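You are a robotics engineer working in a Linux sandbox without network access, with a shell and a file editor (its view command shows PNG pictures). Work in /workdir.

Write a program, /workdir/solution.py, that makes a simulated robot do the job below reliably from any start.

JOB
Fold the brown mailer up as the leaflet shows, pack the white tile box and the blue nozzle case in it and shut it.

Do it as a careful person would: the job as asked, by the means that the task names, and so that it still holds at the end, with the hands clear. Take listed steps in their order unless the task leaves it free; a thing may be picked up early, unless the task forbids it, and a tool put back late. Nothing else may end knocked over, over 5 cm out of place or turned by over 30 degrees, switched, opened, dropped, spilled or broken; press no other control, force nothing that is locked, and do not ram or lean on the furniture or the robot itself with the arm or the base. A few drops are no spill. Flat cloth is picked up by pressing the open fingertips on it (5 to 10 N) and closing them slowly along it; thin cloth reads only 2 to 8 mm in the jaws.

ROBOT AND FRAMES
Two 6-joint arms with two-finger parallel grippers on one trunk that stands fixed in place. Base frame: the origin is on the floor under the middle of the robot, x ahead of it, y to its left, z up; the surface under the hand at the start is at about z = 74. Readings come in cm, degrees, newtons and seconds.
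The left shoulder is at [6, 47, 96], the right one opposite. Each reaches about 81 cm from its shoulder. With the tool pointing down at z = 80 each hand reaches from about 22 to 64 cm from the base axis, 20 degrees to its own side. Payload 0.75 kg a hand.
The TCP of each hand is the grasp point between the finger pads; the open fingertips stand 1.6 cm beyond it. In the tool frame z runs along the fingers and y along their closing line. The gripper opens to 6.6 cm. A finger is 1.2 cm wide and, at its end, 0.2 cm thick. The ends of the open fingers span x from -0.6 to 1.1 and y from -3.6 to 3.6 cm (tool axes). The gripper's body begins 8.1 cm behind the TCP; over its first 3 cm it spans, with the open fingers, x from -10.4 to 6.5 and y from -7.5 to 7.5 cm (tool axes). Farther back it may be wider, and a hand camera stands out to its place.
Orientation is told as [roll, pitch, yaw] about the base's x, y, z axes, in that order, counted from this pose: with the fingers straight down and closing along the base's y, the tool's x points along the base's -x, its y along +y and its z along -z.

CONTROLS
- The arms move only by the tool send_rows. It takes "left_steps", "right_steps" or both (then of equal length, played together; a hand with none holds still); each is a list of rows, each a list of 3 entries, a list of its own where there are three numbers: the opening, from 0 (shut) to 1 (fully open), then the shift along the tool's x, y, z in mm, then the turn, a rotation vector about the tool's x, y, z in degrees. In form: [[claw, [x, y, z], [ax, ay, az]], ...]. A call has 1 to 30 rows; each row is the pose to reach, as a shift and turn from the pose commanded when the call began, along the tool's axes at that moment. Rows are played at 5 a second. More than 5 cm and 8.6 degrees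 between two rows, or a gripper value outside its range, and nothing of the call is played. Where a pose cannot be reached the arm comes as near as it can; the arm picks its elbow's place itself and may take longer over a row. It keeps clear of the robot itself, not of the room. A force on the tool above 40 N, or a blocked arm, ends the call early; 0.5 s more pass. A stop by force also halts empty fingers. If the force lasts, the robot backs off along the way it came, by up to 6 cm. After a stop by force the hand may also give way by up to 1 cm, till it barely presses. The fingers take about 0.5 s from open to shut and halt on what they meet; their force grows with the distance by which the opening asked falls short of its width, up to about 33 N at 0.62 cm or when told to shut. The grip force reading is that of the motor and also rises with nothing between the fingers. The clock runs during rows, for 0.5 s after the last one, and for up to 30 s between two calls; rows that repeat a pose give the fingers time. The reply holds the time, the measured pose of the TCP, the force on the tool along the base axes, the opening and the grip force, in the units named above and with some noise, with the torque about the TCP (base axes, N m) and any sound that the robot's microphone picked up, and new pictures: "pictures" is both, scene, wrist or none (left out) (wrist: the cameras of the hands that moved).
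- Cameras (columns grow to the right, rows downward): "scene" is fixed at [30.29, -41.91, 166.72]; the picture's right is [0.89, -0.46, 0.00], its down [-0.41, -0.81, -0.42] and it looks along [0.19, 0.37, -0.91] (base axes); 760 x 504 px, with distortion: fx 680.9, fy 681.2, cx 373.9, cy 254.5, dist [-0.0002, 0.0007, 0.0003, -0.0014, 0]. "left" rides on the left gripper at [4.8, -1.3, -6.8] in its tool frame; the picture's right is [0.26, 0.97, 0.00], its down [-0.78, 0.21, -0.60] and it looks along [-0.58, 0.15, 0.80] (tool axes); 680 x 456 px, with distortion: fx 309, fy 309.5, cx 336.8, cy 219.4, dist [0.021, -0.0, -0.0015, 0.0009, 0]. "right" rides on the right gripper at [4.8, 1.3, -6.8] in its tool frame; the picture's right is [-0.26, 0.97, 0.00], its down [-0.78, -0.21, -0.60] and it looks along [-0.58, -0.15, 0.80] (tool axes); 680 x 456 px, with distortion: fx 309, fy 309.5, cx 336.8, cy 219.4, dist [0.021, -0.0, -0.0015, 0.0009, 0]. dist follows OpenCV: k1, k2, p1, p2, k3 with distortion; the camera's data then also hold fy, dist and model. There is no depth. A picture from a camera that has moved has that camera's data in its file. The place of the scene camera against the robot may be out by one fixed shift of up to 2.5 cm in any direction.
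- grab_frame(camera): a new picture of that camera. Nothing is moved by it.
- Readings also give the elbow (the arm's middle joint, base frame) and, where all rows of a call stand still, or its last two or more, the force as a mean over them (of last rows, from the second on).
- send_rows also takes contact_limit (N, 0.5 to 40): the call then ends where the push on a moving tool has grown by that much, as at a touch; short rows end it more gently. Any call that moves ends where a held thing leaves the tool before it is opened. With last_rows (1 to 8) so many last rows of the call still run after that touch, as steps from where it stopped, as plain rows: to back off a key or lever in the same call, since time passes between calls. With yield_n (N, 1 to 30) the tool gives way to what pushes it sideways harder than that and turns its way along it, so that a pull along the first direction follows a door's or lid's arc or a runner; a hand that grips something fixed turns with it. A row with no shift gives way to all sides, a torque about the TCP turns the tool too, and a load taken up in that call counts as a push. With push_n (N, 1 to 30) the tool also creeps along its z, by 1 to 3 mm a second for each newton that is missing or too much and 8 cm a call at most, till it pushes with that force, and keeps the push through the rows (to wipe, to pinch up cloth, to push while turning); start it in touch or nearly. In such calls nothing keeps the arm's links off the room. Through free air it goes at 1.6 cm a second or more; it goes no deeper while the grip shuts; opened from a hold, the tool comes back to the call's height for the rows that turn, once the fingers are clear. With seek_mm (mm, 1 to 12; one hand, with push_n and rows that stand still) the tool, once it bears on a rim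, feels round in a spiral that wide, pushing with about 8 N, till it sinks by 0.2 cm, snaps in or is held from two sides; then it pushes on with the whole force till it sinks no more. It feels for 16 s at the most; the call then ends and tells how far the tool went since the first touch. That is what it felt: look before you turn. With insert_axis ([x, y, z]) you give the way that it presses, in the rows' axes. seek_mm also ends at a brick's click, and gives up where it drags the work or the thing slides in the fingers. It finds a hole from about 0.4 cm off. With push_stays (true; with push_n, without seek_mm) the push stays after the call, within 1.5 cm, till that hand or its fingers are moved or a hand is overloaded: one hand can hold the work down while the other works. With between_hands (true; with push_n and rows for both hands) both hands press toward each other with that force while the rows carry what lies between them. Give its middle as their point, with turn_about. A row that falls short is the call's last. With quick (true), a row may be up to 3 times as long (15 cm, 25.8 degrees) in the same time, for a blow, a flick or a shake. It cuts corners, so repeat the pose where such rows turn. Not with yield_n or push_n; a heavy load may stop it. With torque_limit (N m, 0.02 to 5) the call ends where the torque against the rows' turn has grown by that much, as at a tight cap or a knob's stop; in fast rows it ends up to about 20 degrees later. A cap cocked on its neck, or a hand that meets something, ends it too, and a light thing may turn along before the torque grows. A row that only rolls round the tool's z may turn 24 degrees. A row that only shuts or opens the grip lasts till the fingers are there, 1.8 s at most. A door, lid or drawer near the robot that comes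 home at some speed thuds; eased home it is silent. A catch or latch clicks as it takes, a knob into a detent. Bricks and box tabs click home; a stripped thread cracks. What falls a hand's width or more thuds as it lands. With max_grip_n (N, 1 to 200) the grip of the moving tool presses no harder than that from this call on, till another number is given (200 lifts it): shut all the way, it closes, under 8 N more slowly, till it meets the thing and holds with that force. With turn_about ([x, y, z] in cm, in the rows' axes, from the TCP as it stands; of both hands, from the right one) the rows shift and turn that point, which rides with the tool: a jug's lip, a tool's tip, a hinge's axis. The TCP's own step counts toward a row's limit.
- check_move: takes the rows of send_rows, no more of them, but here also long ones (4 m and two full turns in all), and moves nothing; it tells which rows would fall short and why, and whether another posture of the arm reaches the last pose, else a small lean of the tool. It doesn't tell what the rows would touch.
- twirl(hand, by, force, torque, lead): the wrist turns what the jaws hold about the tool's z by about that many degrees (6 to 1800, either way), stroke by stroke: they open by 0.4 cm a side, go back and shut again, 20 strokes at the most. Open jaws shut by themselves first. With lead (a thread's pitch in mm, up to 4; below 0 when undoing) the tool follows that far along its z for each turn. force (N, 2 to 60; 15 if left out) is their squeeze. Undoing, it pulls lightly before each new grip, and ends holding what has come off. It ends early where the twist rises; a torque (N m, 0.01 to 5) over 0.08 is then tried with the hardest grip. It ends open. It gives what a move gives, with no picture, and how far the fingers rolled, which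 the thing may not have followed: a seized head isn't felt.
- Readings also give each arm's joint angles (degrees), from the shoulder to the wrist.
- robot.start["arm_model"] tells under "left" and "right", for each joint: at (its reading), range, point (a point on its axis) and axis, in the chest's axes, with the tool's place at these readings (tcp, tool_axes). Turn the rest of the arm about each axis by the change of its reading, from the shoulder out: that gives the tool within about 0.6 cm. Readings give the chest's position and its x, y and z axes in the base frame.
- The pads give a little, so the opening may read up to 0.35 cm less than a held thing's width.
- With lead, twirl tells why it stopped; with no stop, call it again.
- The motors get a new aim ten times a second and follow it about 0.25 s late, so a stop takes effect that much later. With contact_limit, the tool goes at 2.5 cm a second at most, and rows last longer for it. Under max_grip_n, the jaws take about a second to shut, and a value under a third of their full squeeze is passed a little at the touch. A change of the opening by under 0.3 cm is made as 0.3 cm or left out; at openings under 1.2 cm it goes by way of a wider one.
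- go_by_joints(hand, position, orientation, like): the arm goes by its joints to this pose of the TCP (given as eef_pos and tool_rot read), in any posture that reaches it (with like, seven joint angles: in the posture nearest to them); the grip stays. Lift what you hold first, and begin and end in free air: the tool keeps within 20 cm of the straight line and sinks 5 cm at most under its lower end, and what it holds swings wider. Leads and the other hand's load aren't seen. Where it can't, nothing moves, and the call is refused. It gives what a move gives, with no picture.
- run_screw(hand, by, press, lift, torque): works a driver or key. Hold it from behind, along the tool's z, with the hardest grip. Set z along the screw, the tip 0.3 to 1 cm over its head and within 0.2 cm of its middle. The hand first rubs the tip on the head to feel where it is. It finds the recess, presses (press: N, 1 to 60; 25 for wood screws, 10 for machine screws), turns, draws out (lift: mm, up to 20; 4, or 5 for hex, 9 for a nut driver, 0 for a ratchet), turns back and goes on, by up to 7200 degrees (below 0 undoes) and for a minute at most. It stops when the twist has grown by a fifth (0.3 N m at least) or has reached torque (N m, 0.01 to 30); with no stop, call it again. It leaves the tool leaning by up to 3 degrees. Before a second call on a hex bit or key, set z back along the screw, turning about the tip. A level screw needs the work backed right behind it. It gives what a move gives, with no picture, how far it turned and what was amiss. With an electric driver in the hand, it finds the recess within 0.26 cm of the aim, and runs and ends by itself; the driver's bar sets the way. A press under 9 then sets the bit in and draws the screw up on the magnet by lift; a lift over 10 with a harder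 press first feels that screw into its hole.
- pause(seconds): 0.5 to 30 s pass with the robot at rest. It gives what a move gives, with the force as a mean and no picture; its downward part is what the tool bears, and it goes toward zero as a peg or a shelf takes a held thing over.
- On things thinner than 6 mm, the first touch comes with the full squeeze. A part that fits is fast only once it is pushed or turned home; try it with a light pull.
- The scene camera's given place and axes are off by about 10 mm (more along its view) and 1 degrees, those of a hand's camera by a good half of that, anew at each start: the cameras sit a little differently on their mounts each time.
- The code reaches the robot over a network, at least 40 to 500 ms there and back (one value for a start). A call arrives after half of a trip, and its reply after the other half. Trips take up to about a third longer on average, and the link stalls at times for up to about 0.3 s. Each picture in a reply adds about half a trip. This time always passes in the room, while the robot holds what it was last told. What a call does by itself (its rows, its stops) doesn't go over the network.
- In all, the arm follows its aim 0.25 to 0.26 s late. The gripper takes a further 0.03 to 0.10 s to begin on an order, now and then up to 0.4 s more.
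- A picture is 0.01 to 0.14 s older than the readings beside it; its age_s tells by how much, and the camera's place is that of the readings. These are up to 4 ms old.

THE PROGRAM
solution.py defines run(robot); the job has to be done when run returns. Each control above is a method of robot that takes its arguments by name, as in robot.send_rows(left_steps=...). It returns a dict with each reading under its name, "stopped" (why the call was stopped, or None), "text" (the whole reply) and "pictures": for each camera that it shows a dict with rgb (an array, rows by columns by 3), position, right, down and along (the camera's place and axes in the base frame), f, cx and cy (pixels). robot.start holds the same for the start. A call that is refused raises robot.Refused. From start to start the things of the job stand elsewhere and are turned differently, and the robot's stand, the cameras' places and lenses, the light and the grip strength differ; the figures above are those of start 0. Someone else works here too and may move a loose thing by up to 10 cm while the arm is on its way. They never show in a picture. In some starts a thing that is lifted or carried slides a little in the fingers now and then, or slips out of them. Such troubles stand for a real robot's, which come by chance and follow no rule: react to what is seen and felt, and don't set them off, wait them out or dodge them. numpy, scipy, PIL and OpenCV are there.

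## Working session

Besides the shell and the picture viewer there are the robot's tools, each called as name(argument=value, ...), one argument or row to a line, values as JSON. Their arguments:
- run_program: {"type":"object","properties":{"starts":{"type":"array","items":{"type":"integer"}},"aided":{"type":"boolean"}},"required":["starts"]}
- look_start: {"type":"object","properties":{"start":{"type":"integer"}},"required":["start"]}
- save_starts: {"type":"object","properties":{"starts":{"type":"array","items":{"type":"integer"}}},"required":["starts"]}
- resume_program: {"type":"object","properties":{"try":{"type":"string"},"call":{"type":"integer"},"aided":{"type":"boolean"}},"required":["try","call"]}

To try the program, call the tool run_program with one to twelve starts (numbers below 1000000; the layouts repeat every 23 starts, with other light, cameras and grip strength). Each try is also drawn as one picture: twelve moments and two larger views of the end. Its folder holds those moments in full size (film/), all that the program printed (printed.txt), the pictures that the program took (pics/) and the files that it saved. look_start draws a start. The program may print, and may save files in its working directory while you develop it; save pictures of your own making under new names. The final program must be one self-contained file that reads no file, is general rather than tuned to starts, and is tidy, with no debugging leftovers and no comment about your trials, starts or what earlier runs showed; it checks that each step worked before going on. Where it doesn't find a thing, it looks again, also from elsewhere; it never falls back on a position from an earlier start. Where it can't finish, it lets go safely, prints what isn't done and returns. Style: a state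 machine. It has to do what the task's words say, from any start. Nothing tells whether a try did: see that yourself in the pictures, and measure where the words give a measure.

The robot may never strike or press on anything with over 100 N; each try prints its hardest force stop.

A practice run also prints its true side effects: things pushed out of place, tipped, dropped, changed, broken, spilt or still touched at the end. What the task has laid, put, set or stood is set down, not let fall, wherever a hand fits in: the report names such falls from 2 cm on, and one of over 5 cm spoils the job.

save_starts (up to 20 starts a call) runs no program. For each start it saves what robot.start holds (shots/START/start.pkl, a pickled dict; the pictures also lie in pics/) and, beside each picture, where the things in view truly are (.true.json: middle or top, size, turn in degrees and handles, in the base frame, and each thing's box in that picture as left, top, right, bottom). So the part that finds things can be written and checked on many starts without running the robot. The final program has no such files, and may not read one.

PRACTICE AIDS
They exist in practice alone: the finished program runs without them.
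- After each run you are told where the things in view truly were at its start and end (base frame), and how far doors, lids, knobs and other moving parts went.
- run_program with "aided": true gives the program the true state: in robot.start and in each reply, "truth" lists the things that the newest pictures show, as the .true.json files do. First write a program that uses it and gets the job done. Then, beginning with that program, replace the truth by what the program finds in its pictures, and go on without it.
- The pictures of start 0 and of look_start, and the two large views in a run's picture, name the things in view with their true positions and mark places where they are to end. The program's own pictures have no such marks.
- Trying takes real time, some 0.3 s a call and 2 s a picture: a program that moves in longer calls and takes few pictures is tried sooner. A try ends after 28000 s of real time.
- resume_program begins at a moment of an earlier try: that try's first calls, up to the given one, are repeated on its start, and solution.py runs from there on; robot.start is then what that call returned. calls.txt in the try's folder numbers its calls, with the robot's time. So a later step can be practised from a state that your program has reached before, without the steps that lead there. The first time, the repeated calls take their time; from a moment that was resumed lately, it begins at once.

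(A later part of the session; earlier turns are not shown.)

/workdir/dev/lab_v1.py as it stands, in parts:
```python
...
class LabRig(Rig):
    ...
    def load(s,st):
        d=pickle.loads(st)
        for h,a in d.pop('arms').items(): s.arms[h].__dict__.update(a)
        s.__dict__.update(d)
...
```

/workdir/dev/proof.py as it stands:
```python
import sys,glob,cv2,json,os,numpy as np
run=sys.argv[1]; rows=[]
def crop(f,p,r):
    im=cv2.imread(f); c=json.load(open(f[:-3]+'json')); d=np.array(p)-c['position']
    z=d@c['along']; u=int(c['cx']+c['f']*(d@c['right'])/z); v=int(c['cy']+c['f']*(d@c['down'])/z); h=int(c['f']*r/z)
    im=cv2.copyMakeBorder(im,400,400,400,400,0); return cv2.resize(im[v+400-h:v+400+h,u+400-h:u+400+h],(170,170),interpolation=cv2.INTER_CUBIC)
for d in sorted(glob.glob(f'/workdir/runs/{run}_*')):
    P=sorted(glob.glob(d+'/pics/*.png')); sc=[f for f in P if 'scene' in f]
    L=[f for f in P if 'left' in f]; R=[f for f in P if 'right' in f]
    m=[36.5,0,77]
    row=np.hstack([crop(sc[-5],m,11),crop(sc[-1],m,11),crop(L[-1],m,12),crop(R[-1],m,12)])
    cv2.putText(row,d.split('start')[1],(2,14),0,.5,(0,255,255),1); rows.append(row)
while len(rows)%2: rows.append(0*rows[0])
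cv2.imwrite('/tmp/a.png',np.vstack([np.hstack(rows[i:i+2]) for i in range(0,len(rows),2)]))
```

```bash
cd /workdir && cat src/e_bench.py
```

```text
# -------------------------------------------------------------------- keys
# Where a hand has to be to work on a panel, in the mailer's frame.

def leaning(angle, R):
    """Tool axes with the wrist swung toward the lid."""
    return rot(angle * EY) @ R


def wall_key(hand, angle=90, grip=0, press=0, height=3.7, tilt=0, y=4.8):
    """The fingers astride the front wall; a tilt raises the far side of the mailer."""
    s = SIDE[hand]
    edge, tilted = 8.33 * s * EY, rot(-s * tilt * EX)
    p = vec(-4.64, y * s, CARD / 2) + rot((angle - 90) * EY) @ (height * EZ)
    R = leaning(max(angle, 83) - 90, aim(hand, 0, 70, 180))
    return Key(edge + tilted @ (p - edge), tilted @ R, grip, -press * EZ)


def wing_pose(hand, back, lid, wing):
    return fold({"back": back, "lid": lid, hand + " wing": wing})[hand + " wing"]


def wing_key(hand, back, slope, wing, grip, force=ZERO, x=14.5, y=9):
    """The fingers astride a wing, from its tip. Slope is the lid's angle to the table."""
    R, t = wing_pose(hand, back, slope - back, wing)
    return Key(R @ vec(x, SIDE[hand] * y, CARD / 2) + t, tool(-SIDE[hand] * R[:, 1], -R[:, 0]), grip, force)


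def flap_key(hand, outer, top, inner, elevation, grip, along, gap=.1):
    """The upper finger against the outside of an inner side wall."""
    s = SIDE[hand]
    angles = {hand + " outer": outer, hand + " top": top, hand + " inner": inner}
    p = spot(angles, hand + " inner", 0, s * (15.1 + along), -gap)[0]
    return finger_key(p, aim(hand, 0, elevation, -90), grip, vec(0, -s * sin(elevation), cos(elevation)))


def outer_key(hand, outer, elevation, grip, gap=.1):
    """The lower finger against an outer side wall."""
    s = SIDE[hand]
    p = spot({hand + " outer": outer}, hand + " outer", 0, s * 11.2, -gap)[0]
    return finger_key(p, aim(hand, 0, elevation, -90), grip, vec(0, s * sin(elevation), -cos(elevation)))


def tuck_key(hand, lid, tuck, grip=0, force=ZERO, y=5.2):
    """The fingers astride the tuck flap, from its end."""
    R, t = fold({"back": 90, "lid": lid, "tuck": tuck})["tuck"]
    return pad_key(R @ vec(22.6, SIDE[hand] * y, CARD / 2) + t, tool(-SIDE[hand] * R[:, 1], R[:, 0]), grip, force)


def backstop_key(hand, gap=0, rise=0, push=0):
    """Two open fingers behind the back wall."""
    R = aim(hand, 0, 56, -90)
    R = rot(21 * R[:, 1] * np.sign(R[1, 1])) @ R
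    return Key(vec(4.8 + gap, .6 * SIDE[hand], 4 + rise) - R[:, 0], R, .8, -push * EX)


def guide_key(hand, lid, tuck, lean, grip, gap=0, force=ZERO):
    """The open hand over the lid's edge with its front finger on the tuck flap."""
    p = spot({"back": 90, "lid": lid, "tuck": tuck}, "tuck", 23.9, .8 * SIDE[hand], -gap)[0]
    return finger_key(p + .2 * EZ, leaning(-lean, aim(hand, 0, 66, 180)), grip, -EX, force)


def guide_force(lid, tuck):
    """The force on the tuck flap that balances the springs of both creases."""
    tuck_moment, lid_moment = (.25 * m for m in (min(tuck - 48, .415 * tuck + 7), .415 * lid + 7))
    across = max(0, tuck_moment / 4.2)
    along = (across * (4.2 + 8.95 * cos(tuck)) - lid_moment) / (8.95 * sin(tuck))
    a = lid + tuck
    return (across * vec(-cos(a), 0, -sin(a)) + along * vec(sin(a), 0, -cos(a))) * [.5, 1, .7]


def lid_key(hand, lid, lean, grip, press):
    """The open hand over the lid's edge with its rear finger on the lid."""
    p = spot({"back": 90, "lid": lid}, "lid", 14.85, .8 * SIDE[hand])[0]
    return finger_key(p + .2 * EZ, leaning(-lean, aim(hand, 0, 66, 180)), grip, EX, -press * EZ)


def thing_key(hand, place, height, grip, slant=0):
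    """The fingers astride a thing, in the base frame. Coming down at a slant keeps it in the camera's view."""
    turn = rot((wrap(place.yaw + 40 * SIDE[hand], 180) - 40 * SIDE[hand]) * EZ)
    return pad_key(place.p + height * turn @ vec(-slant, 0, 1), turn @ leaning(-10, tool(-EZ, -EX)), grip)


# ------------------------------------------------------------------- bench

GRASP_HEIGHT = .4
SLANT = .36
# A hand that takes a thing any nearer than this would meet the robot's trunk.
NEAREST_X = 26.5
# Where the hands wait, by turns, while the table is searched.
LOOKOUTS = ((28, 32), (44, 32), (34, 16))


class Bench(Rig):
    """Keeps track of the mailer and the things, and has the skills that several steps share."""

    def __init__(self, robot):
        super().__init__(robot)
        self.cameras = Cameras(self)
        self.mailer = None
        self.places = {}
        self.loads = {}
        self.workplace = None
        self.holder = None
        self.grip_frame = None

    # Looking

    def adopt(self, mailer):
        self.mailer, self.origin, self.axes = mailer, mailer.origin, mailer.axes

    def look(self, *hands, shift=.6, turn=3):
        """Update the mailer from the scene camera and these hands' cameras. Tells how far it has moved."""
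        views = [self.cameras.view(camera) for camera in ("scene", *hands)]
        known, creep = self.mailer, 3
        known.doubt = {crease: np.hypot(doubt, creep) if doubt > .1 else doubt for crease, doubt in known.doubt.items()}
        seen = known.observe(views, shift, turn)
        if max(map(seen.misfit, views)) > 6:
            moved = copy.copy(known)
            moved.search(views[0], 14, 30)
            moved.doubt = {crease: max(doubt, 12) if doubt > .1 else doubt for crease, doubt in known.doubt.items()}
            seen = max(seen, moved.observe(views, 1, 4), key=lambda mailer: mailer.cover(views))
        require(seen.misfit(views[0]) < 40, "the mailer does not look as it should")
        seen.doubt = {crease: np.clip(doubt, 1, 8) if known.doubt[crease] > .1 else .01
                      for crease, doubt in seen.doubt.items()}
        self.adopt(seen)
        return norm(seen.origin - known.origin) + abs(wrap(seen.yaw - known.yaw)) / 6

    def vantage(self, hand, elevation=52):
        """The key from which a hand sees the mailer from the side."""
        return self.cameras.key(hand, aim(hand, 40, elevation, -90), vec(3, 2 * SIDE[hand], 4), 29)

    def inspect(self, *hands, elevation=52):
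        self.travel({hand: [self.vantage(hand, elevation)] for hand in hands})
        return self.look(*hands)

    def stand_back(self, x, y):
        self.travel({hand: [self.from_base(Key(vec(x, y * s, TABLE + 26), aim(hand, 0, 78, -90), 1))]
                     for hand, s in SIDE.items()})

    # Holding the mailer

    def pinch(self, hand, key, force=30):
        """Shut the fingers at a key, and make sure that there is card between them."""
        self.go({hand: [key]}, dwell=2, max_grip_n=force)
        require(self.arms[hand].width > .1, "the fingers missed the card")

    def press_base(self, hand, above, force=13):
        """Hold the mailer down with the shut fingertips, straight below a key."""
        key = above._replace(p=vec(*above.p[:2], CARD + max(0, -above.R[2, 0])))
        self.go({hand: [shifted(key, 3 * EZ)]}, step=3.5)
        self.go({hand: [shifted(key, .9 * EZ), key, key._replace(force=-force * EZ)]}, step=1.2)

    def braced(self, hand, keys):
        """Paths for both hands, with the other one bearing what this one pushes sideways."""
        still = self.key(OTHER[hand])
        bearing = [still._replace(force=vec(*-.9 * key.force[:2], still.force[2])) for key in keys]
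        return {hand: keys, OTHER[hand]: bearing}

    def held(self, *arguments, **options):
        """A wall key for the hand that holds the mailer, which goes by where it took hold."""
        key, (origin, axes) = wall_key(self.holder, *arguments, **options), self.grip_frame
        return self.from_base(key._replace(p=origin + axes @ key.p, R=axes @ key.R))

    def pinch_wall(self, hand, angle):
        self.pinch(hand, wall_key(hand, angle), 25)
        self.go({hand: [wall_key(hand, angle, press=4), wall_key(hand, press=10)]})
        self.mailer.expect("front", 90, 1)
        self.leave_wall()
        self.holder, self.grip_frame = hand, (self.origin, self.axes)

    def take_wall(self, hand):
        """Hold the mailer by its front wall with this hand alone, and slide it back if it has strayed."""
        if self.holder != hand:
            for _ in range(3):
                angle = np.clip(self.mailer["front"], 60, 90)
                self.travel({hand: [wall_key(hand, angle, .5, height=9.5)]})
                if self.look() < 1:
                    break
            astride = [wall_key(hand, angle, .5, height=8), wall_key(hand, angle, .5), wall_key(hand, angle, .2)]
            self.go({hand: astride}, step=1.5)
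            self.pinch_wall(hand, angle)
        if self.strayed() > 2:
            origin, axes = self.grip_frame
            turn = self.workplace.axes @ self.axes.T
            self.go({hand: [self.held(press=1)]})
            self.grip_frame = self.workplace.origin + turn @ (origin - self.origin), turn @ axes
            self.go({hand: [self.held(press=1), self.held(press=10)]}, turn=3)
            shift = self.workplace.origin - self.origin
            self.adopt(self.mailer.changed(np.r_[shift, rotvec(turn), np.zeros(len(CREASES))]))
            self.look()

    def leave_wall(self, angle=90):
        if self.holder:
            hand = self.holder
            self.go({hand: [self.held(angle), self.held(angle, .4)]}, dwell=2)
            self.go({hand: [self.held(angle, .4, height=8.5), self.held(angle, .4, height=10, y=10)]}, step=2)
            self.holder = None

    def strayed(self):
        return norm(self.origin - self.workplace.origin) + abs(wrap(self.mailer.yaw - self.workplace.yaw)) / 4

    def withdraw(self, hand):
        """Let go of whatever a hand holds and draw it out the way its fingers point."""
        arm = self.arms[hand]
        arm.goal, arm.force = arm.measured.copy(), ZERO
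        key = self.key(hand)._replace(grip=min(1, (arm.width + 1) / 6.6))
        back = -key.R[:, 2] * np.clip(20 - key.p[2], 0, 6)
        self.go({hand: [key]}, dwell=2)
        self.go({hand: [shifted(key, back), shifted(key, back + max(0, 12 - (key.p + back)[2]) * EZ)]}, step=1.5)

    # Handling the things

    def spot_thing(self, thing, cameras, middle, reach, base=TABLE):
        for camera in cameras:
            for place in find_thing(thing, self.cameras.view(camera), middle, reach, base):
                return place
        return None

    def find(self, *things):
        """Search the table for things, with the hands here and there."""
        self.places.update(dict.fromkeys(things))
        for lookout in LOOKOUTS:
            self.stand_back(*lookout)
            for view in map(self.cameras.view, ("scene", *SIDE)):
                for thing in things:
                    seen = find_thing(thing, view, vec(42, 0, TABLE), 62, TABLE)
                    self.places[thing] = self.places[thing] or next((at for at in seen if 15 < at.p[0] < 72), None)
                if all(map(self.places.get, things)):
                    return
        missing = " and ".join(f"the {thing.name}" for thing in things if not self.places[thing])
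        raise Trouble(f"{missing} cannot be seen")

    def reaches(self, hand, place):
        keys = (self.from_base(thing_key(hand, place, height, 1, SLANT)) for height in (0, 12))
        return place.p[0] > NEAREST_X and all(self.posture(hand, key) is not None for key in keys)

    def slide(self, hand, thing, keys):
        """Slide a thing along keys with the fingertips on top of it, unless it is no longer there."""
        place, force = self.places[thing], -4 * EZ + unit(keys[-1].p - keys[0].p)
        self.travel({hand: [shifted(keys[0], 8 * EZ)]})
        seen = self.spot_thing(thing, (hand, "scene"), place.p, 14, place.p[2])
        self.places[thing] = None
        if not seen or norm(seen.p - place.p) < 1.2:
            self.go({hand: [shifted(keys[0], 1.5 * EZ), keys[0]] + [key._replace(force=force) for key in keys]})
            self.lift(hand, 8 * EZ)

    def pull_away(self, hand, thing):
        """Slide a thing that lies too near the trunk out onto the table."""
        x, y, _ = self.places[thing].p
        R = leaning(25, tool(-EZ, -EX))
        self.slide(hand, thing, [self.from_base(pad_key(vec(x, y, TABLE + thing.height), R))
                                 for x in np.linspace(max(x, 18.5), NEAREST_X + 3, 4)])

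    def pull_nearer(self, hand, thing):
        """Slide a thing that lies too far off toward the shoulder; the farther out, the more the hand leans."""
        near = vec(*self.arms[hand].shoulder[:2], TABLE + thing.height)
        away = (self.places[thing].p - near) * [1, 1, 0]

        def key(distance):
            R = leaning(-np.interp(distance, (56, 64, 70, 75), (18, 26, 36, 52)), tool(-EZ, -EX))
            return self.from_base(pad_key(near + distance * unit(away), rot(heading(away) * EZ) @ R))

        self.slide(hand, thing, [key(d) for d in np.linspace(norm(away) - .5, min(norm(away) - 3.5, 55.5), 4)])

    def pick(self, thing):
        """Take a thing by its long sides, looking again on the way down. Gives the hand that holds it."""
        for _ in range(6):
            if not self.places[thing]:
                self.find(thing)
            place = self.places[thing]
            hand = "left" if place.p[1] > self.workplace.origin[1] else "right"
            if not self.reaches(hand, place):
                pull = self.pull_nearer if place.p[0] > NEAREST_X else self.pull_away
                pull(hand, thing)
                continue
            self.travel({hand: [self.from_base(thing_key(hand, place, 12, 1, SLANT))]})
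            for height, drift in ((6, 3), (3.5, 1), (GRASP_HEIGHT, 1)):
                seen = self.places[thing] = self.spot_thing(thing, (hand, "scene"), place.p, 14)
                if not seen or norm(seen.p - place.p) > drift or not self.reaches(hand, seen):
                    self.lift(hand, max(0, 12 - self.key(hand).p[2]) * EZ)
                    break
                place = seen
                key = self.from_base(thing_key(hand, place, height, 1, SLANT * (height > 1)))
                self.go({hand: [shifted(key, 2.5 * EZ), key]}, step=1.2 if height < 1 else 2)
                if height == 3.5:
                    self.settle(hand)
            else:
                self.places[thing], self.loads[hand] = None, (thing, place)
                require(self.at(hand)[2] < 1.2, f"a finger came down on the {thing.name}")
                self.go({hand: [key._replace(grip=0)]}, dwell=2, max_grip_n=12)
                self.check_grip(hand, thing)
                return hand
        raise Trouble(f"the {thing.name} could not be picked up")

    def put_back(self, hand):
        """If a hand still carries a thing, lower it where it was taken up."""
        if hand in self.loads:
            thing, place = self.loads.pop(hand)
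            self.check_grip(hand, thing)
            key, goal = self.key(hand), self.from_base(thing_key(hand, place, GRASP_HEIGHT, 0))
            height = 8.5 if abs(key.p[1]) < 20 else key.p[2]
            self.go({hand: [k._replace(p=vec(*k.p[:2], height)) for k in (key, goal)] + [goal]}, step=1.2, dwell=1)

    def check_grip(self, hand, thing):
        require(abs(self.arms[hand].width - thing.width) < .6, f"the {thing.name} is not in the hand")

    def set_down(self, hand, thing, key):
        """Lower a thing that hangs over its place, allowing for how it sits in the fingers."""
        self.check_grip(hand, thing)
        p, R = self.arms[hand].tip(self.arms[hand].measured)
        between = p + .45 * R[:, 0]
        seen = self.spot_thing(thing, (hand,), between, 3, between[2] - GRASP_HEIGHT)
        if seen:
            key = shifted(key, self.axes.T @ (between - seen.p) * [1, 1, 0])
        self.go({hand: [key._replace(p=vec(*key.p[:2], self.key(hand).p[2]))]})
        self.settle(hand)
        self.go({hand: [shifted(key, 1.5 * EZ)]}, step=1.5)
        self.go({hand: [key]}, step=.5, dwell=1)
        opened = key._replace(grip=(thing.width + .7) / 6.6)
        self.go({hand: [opened]}, dwell=2)
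        del self.loads[hand]
        self.go({hand: [shifted(opened, 11 * EZ)]}, step=2)
```

```bash
cd /workdir && cat src/a_motion.py src/b_mailer.py
```

```text
import copy
import cv2
import numpy as np
from collections import Counter, namedtuple
from contextlib import suppress
from enum import Enum
from scipy.optimize import least_squares
from scipy.spatial import cKDTree
from scipy.spatial.transform import Rotation

# Units are cm, degrees and newtons throughout.
EX, EY, EZ = np.eye(3)
ZERO = np.zeros(3)
TABLE = 74
SIDE = {"left": 1, "right": -1}
OTHER = {"left": "right", "right": "left"}


class Trouble(Exception):
    """A step cannot be finished."""


def require(condition, complaint):
    if not condition:
        raise Trouble(complaint)


# ---------------------------------------------------------------- geometry

def sin(a):
    return np.sin(np.radians(a))


def cos(a):
    return np.cos(np.radians(a))


def vec(*v):
    return np.array(v, float)


def norm(v):
    return float(np.linalg.norm(v))


def unit(v):
    return np.asarray(v, float) / norm(v)


def rot(v):
    """Rotation matrix of a rotation vector."""
    return cv2.Rodrigues(np.radians(np.asarray(v, float)))[0]


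def rotvec(R):
    return Rotation.from_matrix(R).as_rotvec(degrees=True)


def heading(v):
    return float(np.degrees(np.arctan2(v[1], v[0])))


def wrap(angle, period=360):
    return (angle + period / 2) % period - period / 2


def tool(z, x):
    """Tool axes with the fingers along z and the camera side toward x."""
    z = unit(z)
    x = unit(x - z * (x @ z))
    return np.stack([x, np.cross(z, x), z], 1)


def aim(hand, azimuth, elevation, roll):
    """Tool axes for a hand that reaches in from its own side of the mailer.

    Azimuth swings the wrist toward the lid. At roll 0 the camera hangs below
    the fingers, at -90 it faces the robot, at 180 it is on top."""
    s = SIDE[hand]
    flat = vec(sin(azimuth), s * cos(azimuth), 0)
    below = flat * sin(elevation) - EZ * cos(elevation)
    across = vec(cos(azimuth), -s * sin(azimuth), 0)
    return tool(-flat * cos(elevation) - EZ * sin(elevation), below * cos(roll) + across * sin(roll))


# -------------------------------------------------------------------- arms

# A goal for a hand in the mailer's frame: the point midway between the
# fingertips, the tool's axes, the opening and the force that it is to exert.
Key = namedtuple("Key", "p R grip force", defaults=[ZERO])

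TIP = 1.6
HALF_OPENING = 3.3
JOINTS = [0, 1, 3, 4, 5, 6]
JOINT_STIFFNESS = vec(.75, 4, 4, .175, .65, .175)
JOINT_LAG = vec(.18, .75, .5, .1, .3, .25)
JOINT_SAG = vec(0, .45, -.1, 0, .1, 0)


def pad_key(p, R, grip=0, force=ZERO):
    """The key that has p midway between the ends of the pads."""
    return Key(p - .45 * R[:, 0], R, grip, force)


def finger_key(p, R, grip, side, force=ZERO):
    """The key that puts the pad of the finger on the given side at p."""
    return pad_key(p - R[:, 1] * np.sign(R[:, 1] @ side) * HALF_OPENING * grip, R, grip, force)


def shifted(key, by):
    return key._replace(p=key.p + by)


class Arm:
    """Kinematics of one arm, its calibration and what it has been told."""

    def __init__(self, name, start):
        model = start["arm_model"][name]
        chest = vec(0, 0, round(start["chest position"][2]))
        self.name = name
        self.zero = np.array(model["at"])[JOINTS]
        self.limits = np.array(model["range"])[JOINTS]
        self.points = np.array(model["point"])[JOINTS] + chest
        self.axes = np.array([unit(a) for a in np.array(model["axis"])[JOINTS]])
        self.tcp = np.array(model["tcp"]) + chest
        self.tcp_axes = Rotation.from_matrix(np.array(model["tool_axes"]).T).as_matrix()
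        self.shoulder = vec(6, 47 * SIDE[name], chest[2])
        # Joint offsets, camera shift and turn, shoulder shift and turn.
        self.errors = np.zeros(18)
        self.grip = 1.0
        self.lagging = np.zeros(6)
        self.trim = np.zeros(6)
        self.read(start)
        self.reset()

    def chain(self, q):
        R, t, points, axes = np.eye(3), ZERO, [], []
        for point, axis, angle in zip(self.points, self.axes, q - self.zero):
            points.append(R @ point + t)
            axes.append(R @ axis)
            Q = rot(axis * angle)
            t, R = t + R @ (point - Q @ point), R @ Q
        return R @ self.tcp + t, R @ self.tcp_axes, np.array(points), np.array(axes)

    def invert(self, p, R, q):
        """Joint angles near q for a pose as the motors read it, and what is left over."""
        weight = vec(1, 1, 1, .3, .3, .3)
        for _ in range(40):
            p_now, R_now, points, axes = self.chain(q)
            miss = np.r_[p - p_now, rotvec(R @ R_now.T)] * weight
            if norm(miss) < .005:
                break
            J = np.vstack([np.radians(np.cross(axes, p_now - points)).T, axes.T]) * weight[:, None]
            dq = np.linalg.solve(J.T @ J + 1e-4 * np.eye(6), J.T @ miss)
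            q = np.clip(q + dq * min(1, 15 / np.abs(dq).max()), *self.limits.T)
        return q, norm(miss)

    def true_tcp(self, q, errors=None):
        e = self.errors if errors is None else errors
        p, R = self.chain(q + e[:6])[:2]
        B = rot(e[15:])
        return B @ (p - self.shoulder) + self.shoulder + e[12:15], B @ R

    def tip(self, q):
        p, R = self.true_tcp(q)
        return p + TIP * R[:, 2], R

    def solve(self, tip, R, q):
        e = self.errors
        B = rot(e[15:])
        p = B.T @ (tip - TIP * R[:, 2] - self.shoulder - e[12:15]) + self.shoulder
        q, miss = self.invert(p, B.T @ R, q + e[:6])
        return q - e[:6], miss

    def read(self, reply):
        R = Rotation.from_euler("xyz", reply[self.name + "_tool_rot"], degrees=True).as_matrix()
        q = np.array(reply[self.name + "_joint angles"])[JOINTS]
        self.measured = self.invert(np.array(reply[self.name + "_eef_pos"]), R * [-1, 1, -1], q)[0]
        self.width = reply[self.name + "_gripper_width"]

    def reset(self):
        """At the start and after a stop, the robot's commanded pose is about the one where it stands."""
        self.goal, self.force, self.rests = self.measured.copy(), ZERO, 0
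        self.command = self.chain(self.goal)[:2]

    def rest(self):
        """At rest in free air, the arm's miss tells how far the robot's commanded pose is off the one kept here."""
        self.rests += 1
        share = max(1 / self.rests, .12)
        (p, R), (p_goal, R_goal) = self.chain(self.measured)[:2], self.chain(self.goal)[:2]
        self.command = self.command[0] + share * (p - p_goal), rot(share * rotvec(R @ R_goal.T)) @ self.command[1]

    def lead(self, q, force):
        """The pose to command so that the soft joints stand at q and exert this force."""
        self.lagging = np.clip(self.lagging + (q - self.goal) / .25, -1, 1)
        self.goal, self.force = q, force
        p, R, points, axes = self.chain(q)
        torque = np.cross(axes, p + TIP * R[:, 2] - points) @ force / 100
        return self.chain(q + JOINT_LAG * self.lagging - JOINT_SAG + self.trim + torque / JOINT_STIFFNESS)[:2]


class Rig:
    """Moves both hands through keys that are given in the mailer's frame."""

    def __init__(self, robot):
        self.robot = robot
        self.arms = {name: Arm(name, robot.start) for name in SIDE}
        self.origin, self.axes = vec(35, 0, TABLE), np.eye(3)
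        self.clicks = 0

    def call(self, control, **arguments):
        reply = getattr(self.robot, control)(**arguments)
        if "left_eef_pos" in reply:
            for arm in self.arms.values():
                arm.read(reply)
        self.clicks += "heard: click" in reply["text"]
        return reply

    def local(self, p, R):
        return self.axes.T @ (p - self.origin), self.axes.T @ R

    def from_base(self, key):
        """A key that is given in the robot's base frame."""
        return Key(*self.local(key.p, key.R), key.grip, self.axes.T @ key.force)

    def key(self, hand):
        """What the hand was last told."""
        arm = self.arms[hand]
        return self.from_base(Key(*arm.tip(arm.goal), arm.grip, arm.force))

    def at(self, hand):
        """Where the fingertips have got to."""
        arm = self.arms[hand]
        return self.local(*arm.tip(arm.measured))[0]

    def lag(self, hand):
        return self.key(hand).p - self.at(hand)

    def joints(self, hand, p, R, q):
        q, miss = self.arms[hand].solve(self.origin + self.axes @ p, self.axes @ R, q)
        require(miss < .5, f"a pose is out of the {hand} arm's reach")
        return q

    def posture(self, hand, key):
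        """Joint angles for a key with the wrist bent downward, or None if it is out of reach."""
        arm = self.arms[hand]
        for forearm, roll in ((0, 0), (70, -110), (-70, 110), (40, 110), (-40, -110)):
            q, miss = arm.solve(self.origin + self.axes @ key.p, self.axes @ key.R, vec(45, 35, 95, forearm, 50, roll))
            if miss < .1 and q[4] > 0 and q[2] > 25:
                return q
        return None

    def travel(self, paths, **options):
        """Move through free air by the joints; each hand goes through its keys at its own pace."""
        plan = {}
        for hand, keys in paths.items():
            arm, plan[hand] = self.arms[hand], []
            q, arm.trim = arm.goal, np.zeros(6)
            for key in keys:
                end = self.posture(hand, key)
                require(end is not None, f"a pose is out of the {hand} arm's reach")
                way = [arm.tip(q + (end - q) * u) for u in np.linspace(0, 1, 9)]
                count = int(np.ceil(8 * max(max(norm(b[0] - a[0]) / 3.8, norm(rotvec(a[1].T @ b[1])) / 7.8, .1)
                                            for a, b in zip(way, way[1:]))))
                plan[hand] += [(q + (end - q) * u, key.grip, ZERO) for u in np.arange(1, count + 1) / count]
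                q = end
        count = max(map(len, plan.values()))
        self.play({hand: rows + rows[-1:] * (count - len(rows)) for hand, rows in plan.items()}, **options)
        for hand in paths:
            self.arms[hand].rest()

    def go(self, paths, step=.7, turn=6.5, dwell=0, **options):
        """Play each hand's keys in straight lines; keys of the same index are reached together."""
        last = {hand: self.key(hand) for hand in paths}
        plan = {hand: [] for hand in paths}
        for i in range(max(map(len, paths.values()))):
            goal = {hand: keys[min(i, len(keys) - 1)] for hand, keys in paths.items()}
            count = int(np.ceil(max(max(1, norm(goal[h].p - a.p) / step, norm(rotvec(a.R.T @ goal[h].R)) / turn,
                                        norm((goal[h].force - a.force) * [1, 1, .3]) / 2) for h, a in last.items())))
            for hand, a in last.items():
                b = goal[hand]
                q = plan[hand][-1][0] if plan[hand] else self.arms[hand].goal
                swing = rotvec(a.R.T @ b.R)
                for u in np.arange(1, count + 1) / count:
                    q = self.joints(hand, a.p + (b.p - a.p) * u, a.R @ rot(swing * u), q)
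                    plan[hand].append((q, a.grip + (b.grip - a.grip) * u, a.force + (b.force - a.force) * u))
            last = goal
        self.play({hand: rows + rows[-1:] * dwell for hand, rows in plan.items()}, **options)

    def play(self, plan, **options):
        """Send rows of joint goals, opening and force."""
        poses = {hand: [(*self.arms[hand].command, self.arms[hand].grip)] for hand in plan}
        for rows in zip(*plan.values()):
            ends = {h: (*self.arms[h].lead(q, self.axes @ force), grip) for h, (q, grip, force) in zip(plan, rows)}
            moves = {h: (p - poses[h][-1][0], rotvec(poses[h][-1][1].T @ R)) for h, (p, R, _) in ends.items()}
            count = int(np.ceil(max(max(1, norm(d) / 4.8, norm(w) / 8.3) for d, w in moves.values())))
            for hand, (d, w) in moves.items():
                p, R, _ = poses[hand][-1]
                poses[hand] += [(p + d * u, R @ rot(w * u), ends[hand][2]) for u in np.arange(1, count + 1) / count]
        for i in range(0, len(next(iter(poses.values()))) - 1, 30):
            steps = {}
            for hand, track in poses.items():
                (p0, R0, _), *batch = track[i:i + 31]
                steps[hand + "_steps"] = [[float(np.clip(grip, 0, 1)), (10 * R0.T @ (p - p0)).tolist(),
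                                           rotvec(R0.T @ R).tolist()] for p, R, grip in batch]
                self.arms[hand].command, self.arms[hand].grip = batch[-1][:2], batch[-1][2]
            reply = self.call("send_rows", **steps, **options)
            short = [hand for hand in SIDE if hand + " hand out of reach" in reply["text"]]
            for hand in SIDE if reply["stopped"] else short:
                self.arms[hand].reset()
            if reply["stopped"] or short:
                raise Trouble(f"a move was cut short ({reply['stopped'] or 'out of reach'})")

    def lift(self, hand, by):
        """Take the load off a hand and move it straight away."""
        key = self.key(hand)._replace(force=ZERO)
        self.go({hand: [key, shifted(key, by)]}, step=2)

    def settle(self, *hands, tolerance=.12):
        """In free air, trim the commands until the fingertips are at their goal. The trim lasts till they travel."""
        for _ in range(3):
            off = [hand for hand in hands if norm(self.lag(hand)) > tolerance]
            if not off:
                return
            for arm in map(self.arms.get, off):
                miss = arm.goal - arm.measured
                miss[np.abs(miss) < .06] = 0
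                arm.trim = arm.trim + miss * np.where(np.sign(miss) * arm.lagging > .9, .8, .3)
                arm.lagging = np.where(miss != 0, np.sign(miss), arm.lagging)
            self.play({hand: [(self.arms[hand].goal, self.arms[hand].grip, ZERO)] * 2 for hand in off})


# ------------------------------------------------------------------ mailer
# The mailer's frame has its origin on the table under the middle of the base,
# x toward the lid, y to the left. Outlines are those of the flat blank.

CARD = .28
Panel = namedtuple("Panel", "parent hinge out outline")


def arc(x, y, radius, start, end, count):
    return [(x + radius * cos(a), y + radius * sin(a)) for a in np.linspace(start, end, count)]


def mirrored(half):
    return half + [(x, -y) for x, y in half[::-1]]


def lay_out_panels():
    panels = {
        "base": Panel(None, ZERO, EX, mirrored([(-4.64, 8.33), (4.64, 8.33)])),
        "front": Panel("base", -4.64 * EX, -EX, mirrored(arc(-10.7, 0, 1.1, 15, 90, 4) + [(-10.7, 8), (-4.64, 8)])),
        "back": Panel("base", 4.64 * EX, EX, mirrored([(4.64, 8), (10.75, 8)])),
        "lid": Panel("back", 10.75 * EX, EX, mirrored([(10.75, 7.2), (19.7, 7.2)])),
        "tuck": Panel("lid", 19.7 * EX, EX, mirrored([(19.7, 6.7)] + arc(22.9, 4.4, 2.3, 90, 0, 5))),
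    }
    ear = [(4.95, 8), (10.55, 8), (10.45, 9.7), (8.9, 12.2), (5.3, 12.2), (4.95, 11.9)]
    wing = [(10.95, 7.2), (11.6, 9.2), (13, 11), (14.9, 12.3), (17.2, 12.3), (19.1, 7.2)]
    for side, s in SIDE.items():
        for name, parent, outline in (
                ("front ear", "front", [(-x, y) for x, y in ear]),
                ("back ear", "back", ear),
                ("wing", "lid", wing),
                ("outer", "base", [(-4.78, 8.33), (4.78, 8.33), (4.78, 14.43), (-4.78, 14.43)]),
                ("top", side + " outer", [(-4.38, 14.43), (4.38, 14.43), (4.38, 15.1), (-4.38, 15.1)]),
                ("inner", side + " top", [(-4.35, 15.1), (4.35, 15.1), (4.05, 21.05), (-4.05, 21.05)])):
            panels[f"{side} {name}"] = Panel(parent, s * outline[0][1] * EY, s * EY, [(x, s * y) for x, y in outline])
    return panels


PANELS = lay_out_panels()


def fold(angles):
    """Turn and shift of every panel for the given crease angles."""
    poses = {"base": (np.eye(3), ZERO)}
    for name, panel in list(PANELS.items())[1:]:
        R, t = poses[panel.parent]
        Q = rot(np.cross(panel.out, EZ) * angles.get(name, 0))
        hinge = panel.hinge + EZ * CARD / 2
        poses[name] = R @ Q, t + R @ (hinge - Q @ hinge)
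    return poses


def spot(angles, name, x, y, z=0.0):
    """Where a point of the flat blank lies once folded, and the way its panel's inner face looks."""
    R, t = fold(angles)[name]
    return R @ vec(x, y, z) + t, R[:, 2]
```

```bash
cd /workdir && python3 dev/proof.py 069; ls runs/069_start119 runs/069_start119/film; ls runs/069_start119/pics | tail -50; cat runs/069_start119/printed.txt
```

```text
runs/069_start119:
calls.txt
film
film.png
pics
printed.txt
solution.py

runs/069_start119/film:
00_0s.png
01_83s.png
02_160s.png
03_315s.png
04_429s.png
05_549s.png
06_656s.png
07_716s.png
08_781s.png
09_858s.png
10_922s.png
11_968s.png
513_right.json
513_right.png
522_scene.json
522_scene.png
523_left.json
523_left.png
524_right.json
524_right.png
530_scene.json
530_scene.png
531_left.json
531_left.png
532_right.json
532_right.png
541_scene.json
541_scene.png
542_left.json
542_left.png
543_right.json
543_right.png
549_scene.json
549_scene.png
550_left.json
550_left.png
551_right.json
551_right.png
560_scene.json
560_scene.png
561_left.json
561_left.png
562_right.json
562_right.png
568_scene.json
568_scene.png
569_left.json
569_left.png
570_right.json
570_right.png
579_scene.json
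579_scene.png
580_left.json
580_left.png
581_right.json
581_right.png
587_scene.json
587_scene.png
588_left.json
588_left.png
589_right.json
589_right.png
Could not fold the front wall up: a move was cut short (stopped in row 5 (right hand): the force on the tool passed its limit at 40 N (the readings are from after the stop); the commanded pose is now the measured one).
Could not shut the lid: it does not go all the way down.
Could not shut the lid: it does not go all the way down.
Could not shut the lid: it does not go all the way down.
Could not shut the lid: it does not go all the way down.
Could not shut the lid: it does not go all the way down.
Not done: shut the lid.
```

View /tmp/a.png

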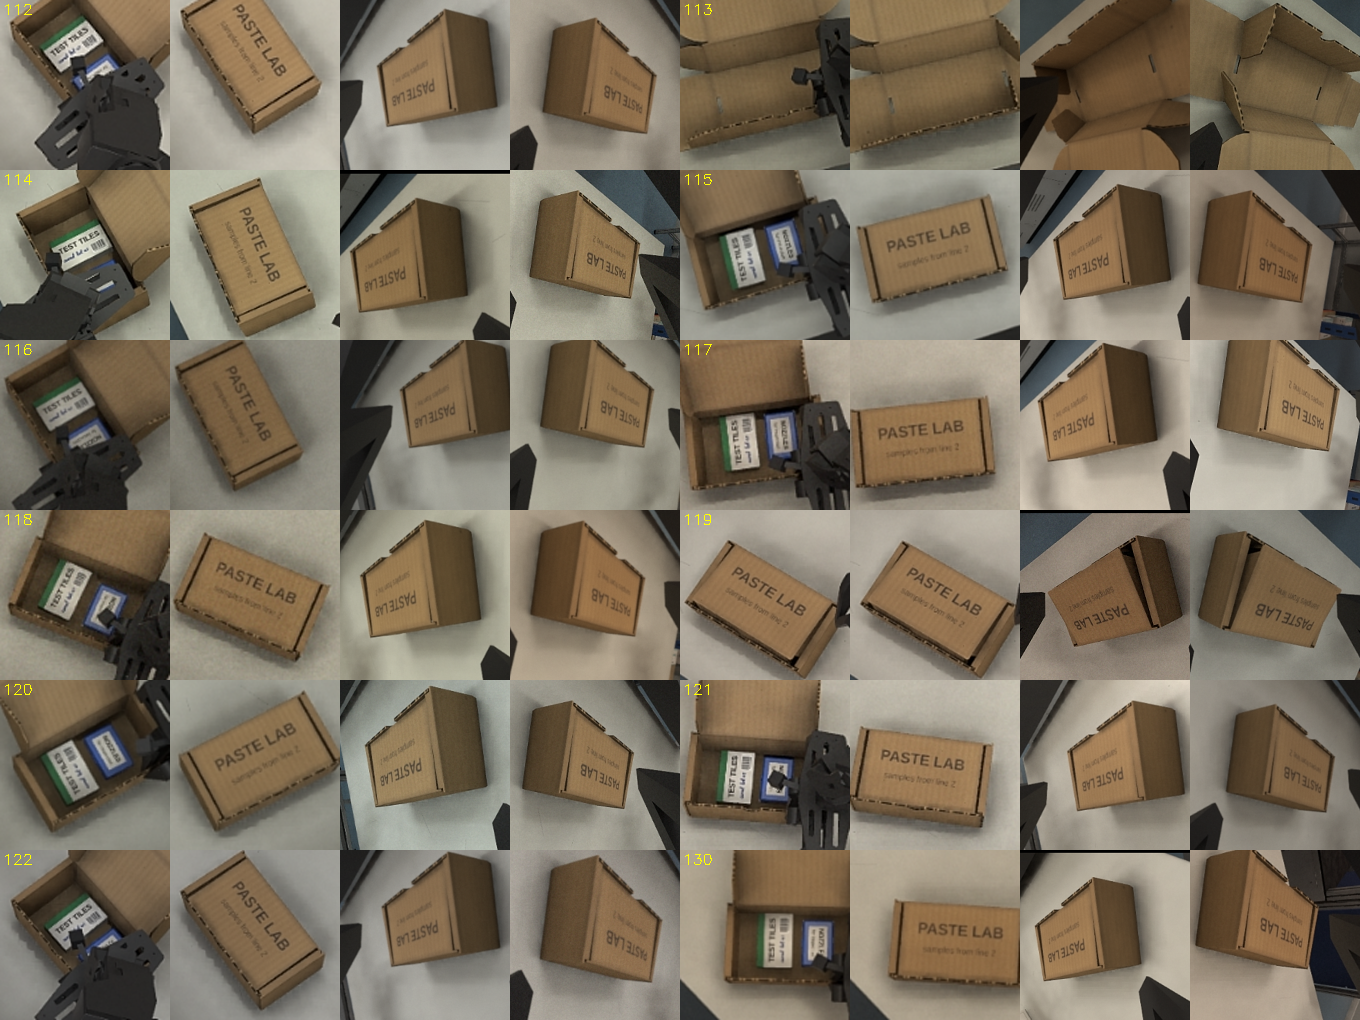

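```bash
cd /workdir && ls runs/069_start119/pics | grep png | tail -48 | tr '\n' ' '; sed -n 470,525p runs/069_start119/calls.txt | cut -c1-200
```

```text
410_scene.png 411_right.png 419_scene.png 420_right.png 428_scene.png 429_right.png 431_scene.png 438_scene.png 439_left.png 447_scene.png 448_left.png 456_scene.png 457_left.png 466_scene.png 467_right.png 469_scene.png 476_scene.png 477_left.png 503_scene.png 504_left.png 505_right.png 511_scene.png 512_left.png 513_right.png 522_scene.png 523_left.png 524_right.png 530_scene.png 531_left.png 532_right.png 541_scene.png 542_left.png 543_right.png 549_scene.png 550_left.png 551_right.png 560_scene.png 561_left.png 562_right.png 568_scene.png 569_left.png 570_right.png 579_scene.png 580_left.png 581_right.png 587_scene.png 588_left.png 589_right.png 470 827.0 s grab_frame
471 827.4 s grab_frame
472 827.8 s grab_frame
473 830.1 s send_rows
474 831.7 s send_rows
475 833.1 s send_rows
476 834.9 s send_rows
477 836.4 s send_rows
478 836.6 s grab_frame
479 837.0 s grab_frame
480 837.4 s grab_frame
481 843.2 s send_rows
482 845.8 s send_rows
483 847.4 s send_rows
484 848.8 s send_rows
485 850.1 s send_rows
486 851.3 s send_rows
487 853.3 s send_rows
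488 857.9 s send_rows
489 858.1 s grab_frame
490 858.5 s grab_frame
491 858.9 s grab_frame
492 861.6 s send_rows
493 863.2 s send_rows
494 864.6 s send_rows
495 866.2 s send_rows
496 867.6 s send_rows
497 867.8 s grab_frame
498 868.2 s grab_frame
499 868.6 s grab_frame
500 874.6 s send_rows
501 877.2 s send_rows
502 878.7 s send_rows
503 880.1 s send_rows
504 881.5 s send_rows
505 882.6 s send_rows
506 884.8 s send_rows
507 889.4 s send_rows
508 889.7 s grab_frame
509 890.1 s grab_frame
510 890.5 s grab_frame
511 893.4 s send_rows
512 895.0 s send_rows
513 896.3 s send_rows
514 898.1 s send_rows
515 899.5 s send_rows
516 899.7 s grab_frame
517 900.1 s grab_frame
518 900.6 s grab_frame
519 906.8 s send_rows
520 909.3 s send_rows
521 910.9 s send_rows
522 912.3 s send_rows
523 913.7 s send_rows
524 914.8 s send_rows
525 916.8 s send_rows
```

```bash
cd /workdir && cat > dev/mont.py <<'E'
import sys,cv2,json,numpy as np
d=sys.argv[1]; r=float(sys.argv[2]); names=sys.argv[3:]
def crop(f,p,r,S=400):
    im=cv2.imread(f); c=json.load(open(f[:-3]+'json')); d=np.array(p)-c['position']
    z=d@c['along']; u=int(c['cx']+c['f']*(d@c['right'])/z); v=int(c['cy']+c['f']*(d@c['down'])/z); h=int(c['f']*r/z)
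    h=min(h,390); u=int(np.clip(u,0,im.shape[1])); v=int(np.clip(v,0,im.shape[0]))
    im=cv2.copyMakeBorder(im,400,400,400,400,0); im=cv2.resize(im[v+400-h:v+400+h,u+400-h:u+400+h],(S,S),interpolation=cv2.INTER_CUBIC)
    cv2.putText(im,f.split('/')[-1][:-4],(2,14),0,.5,(0,255,255),1); return im
ims=[crop(f'/workdir/runs/{d}/pics/{n}.png',[38,0,78],r) for n in names]
while len(ims)%4: ims.append(0*ims[0])
cv2.imwrite('/tmp/a.png',np.vstack([np.hstack(ims[i:i+4]) for i in range(0,len(ims),4)]))
E
python3 dev/mont.py 069_start119 13 439_left 448_left 457_left 456_scene 467_right 477_left 476_scene 503_scene 504_left 505_right 512_left 513_right
```

```text
(no output)
```

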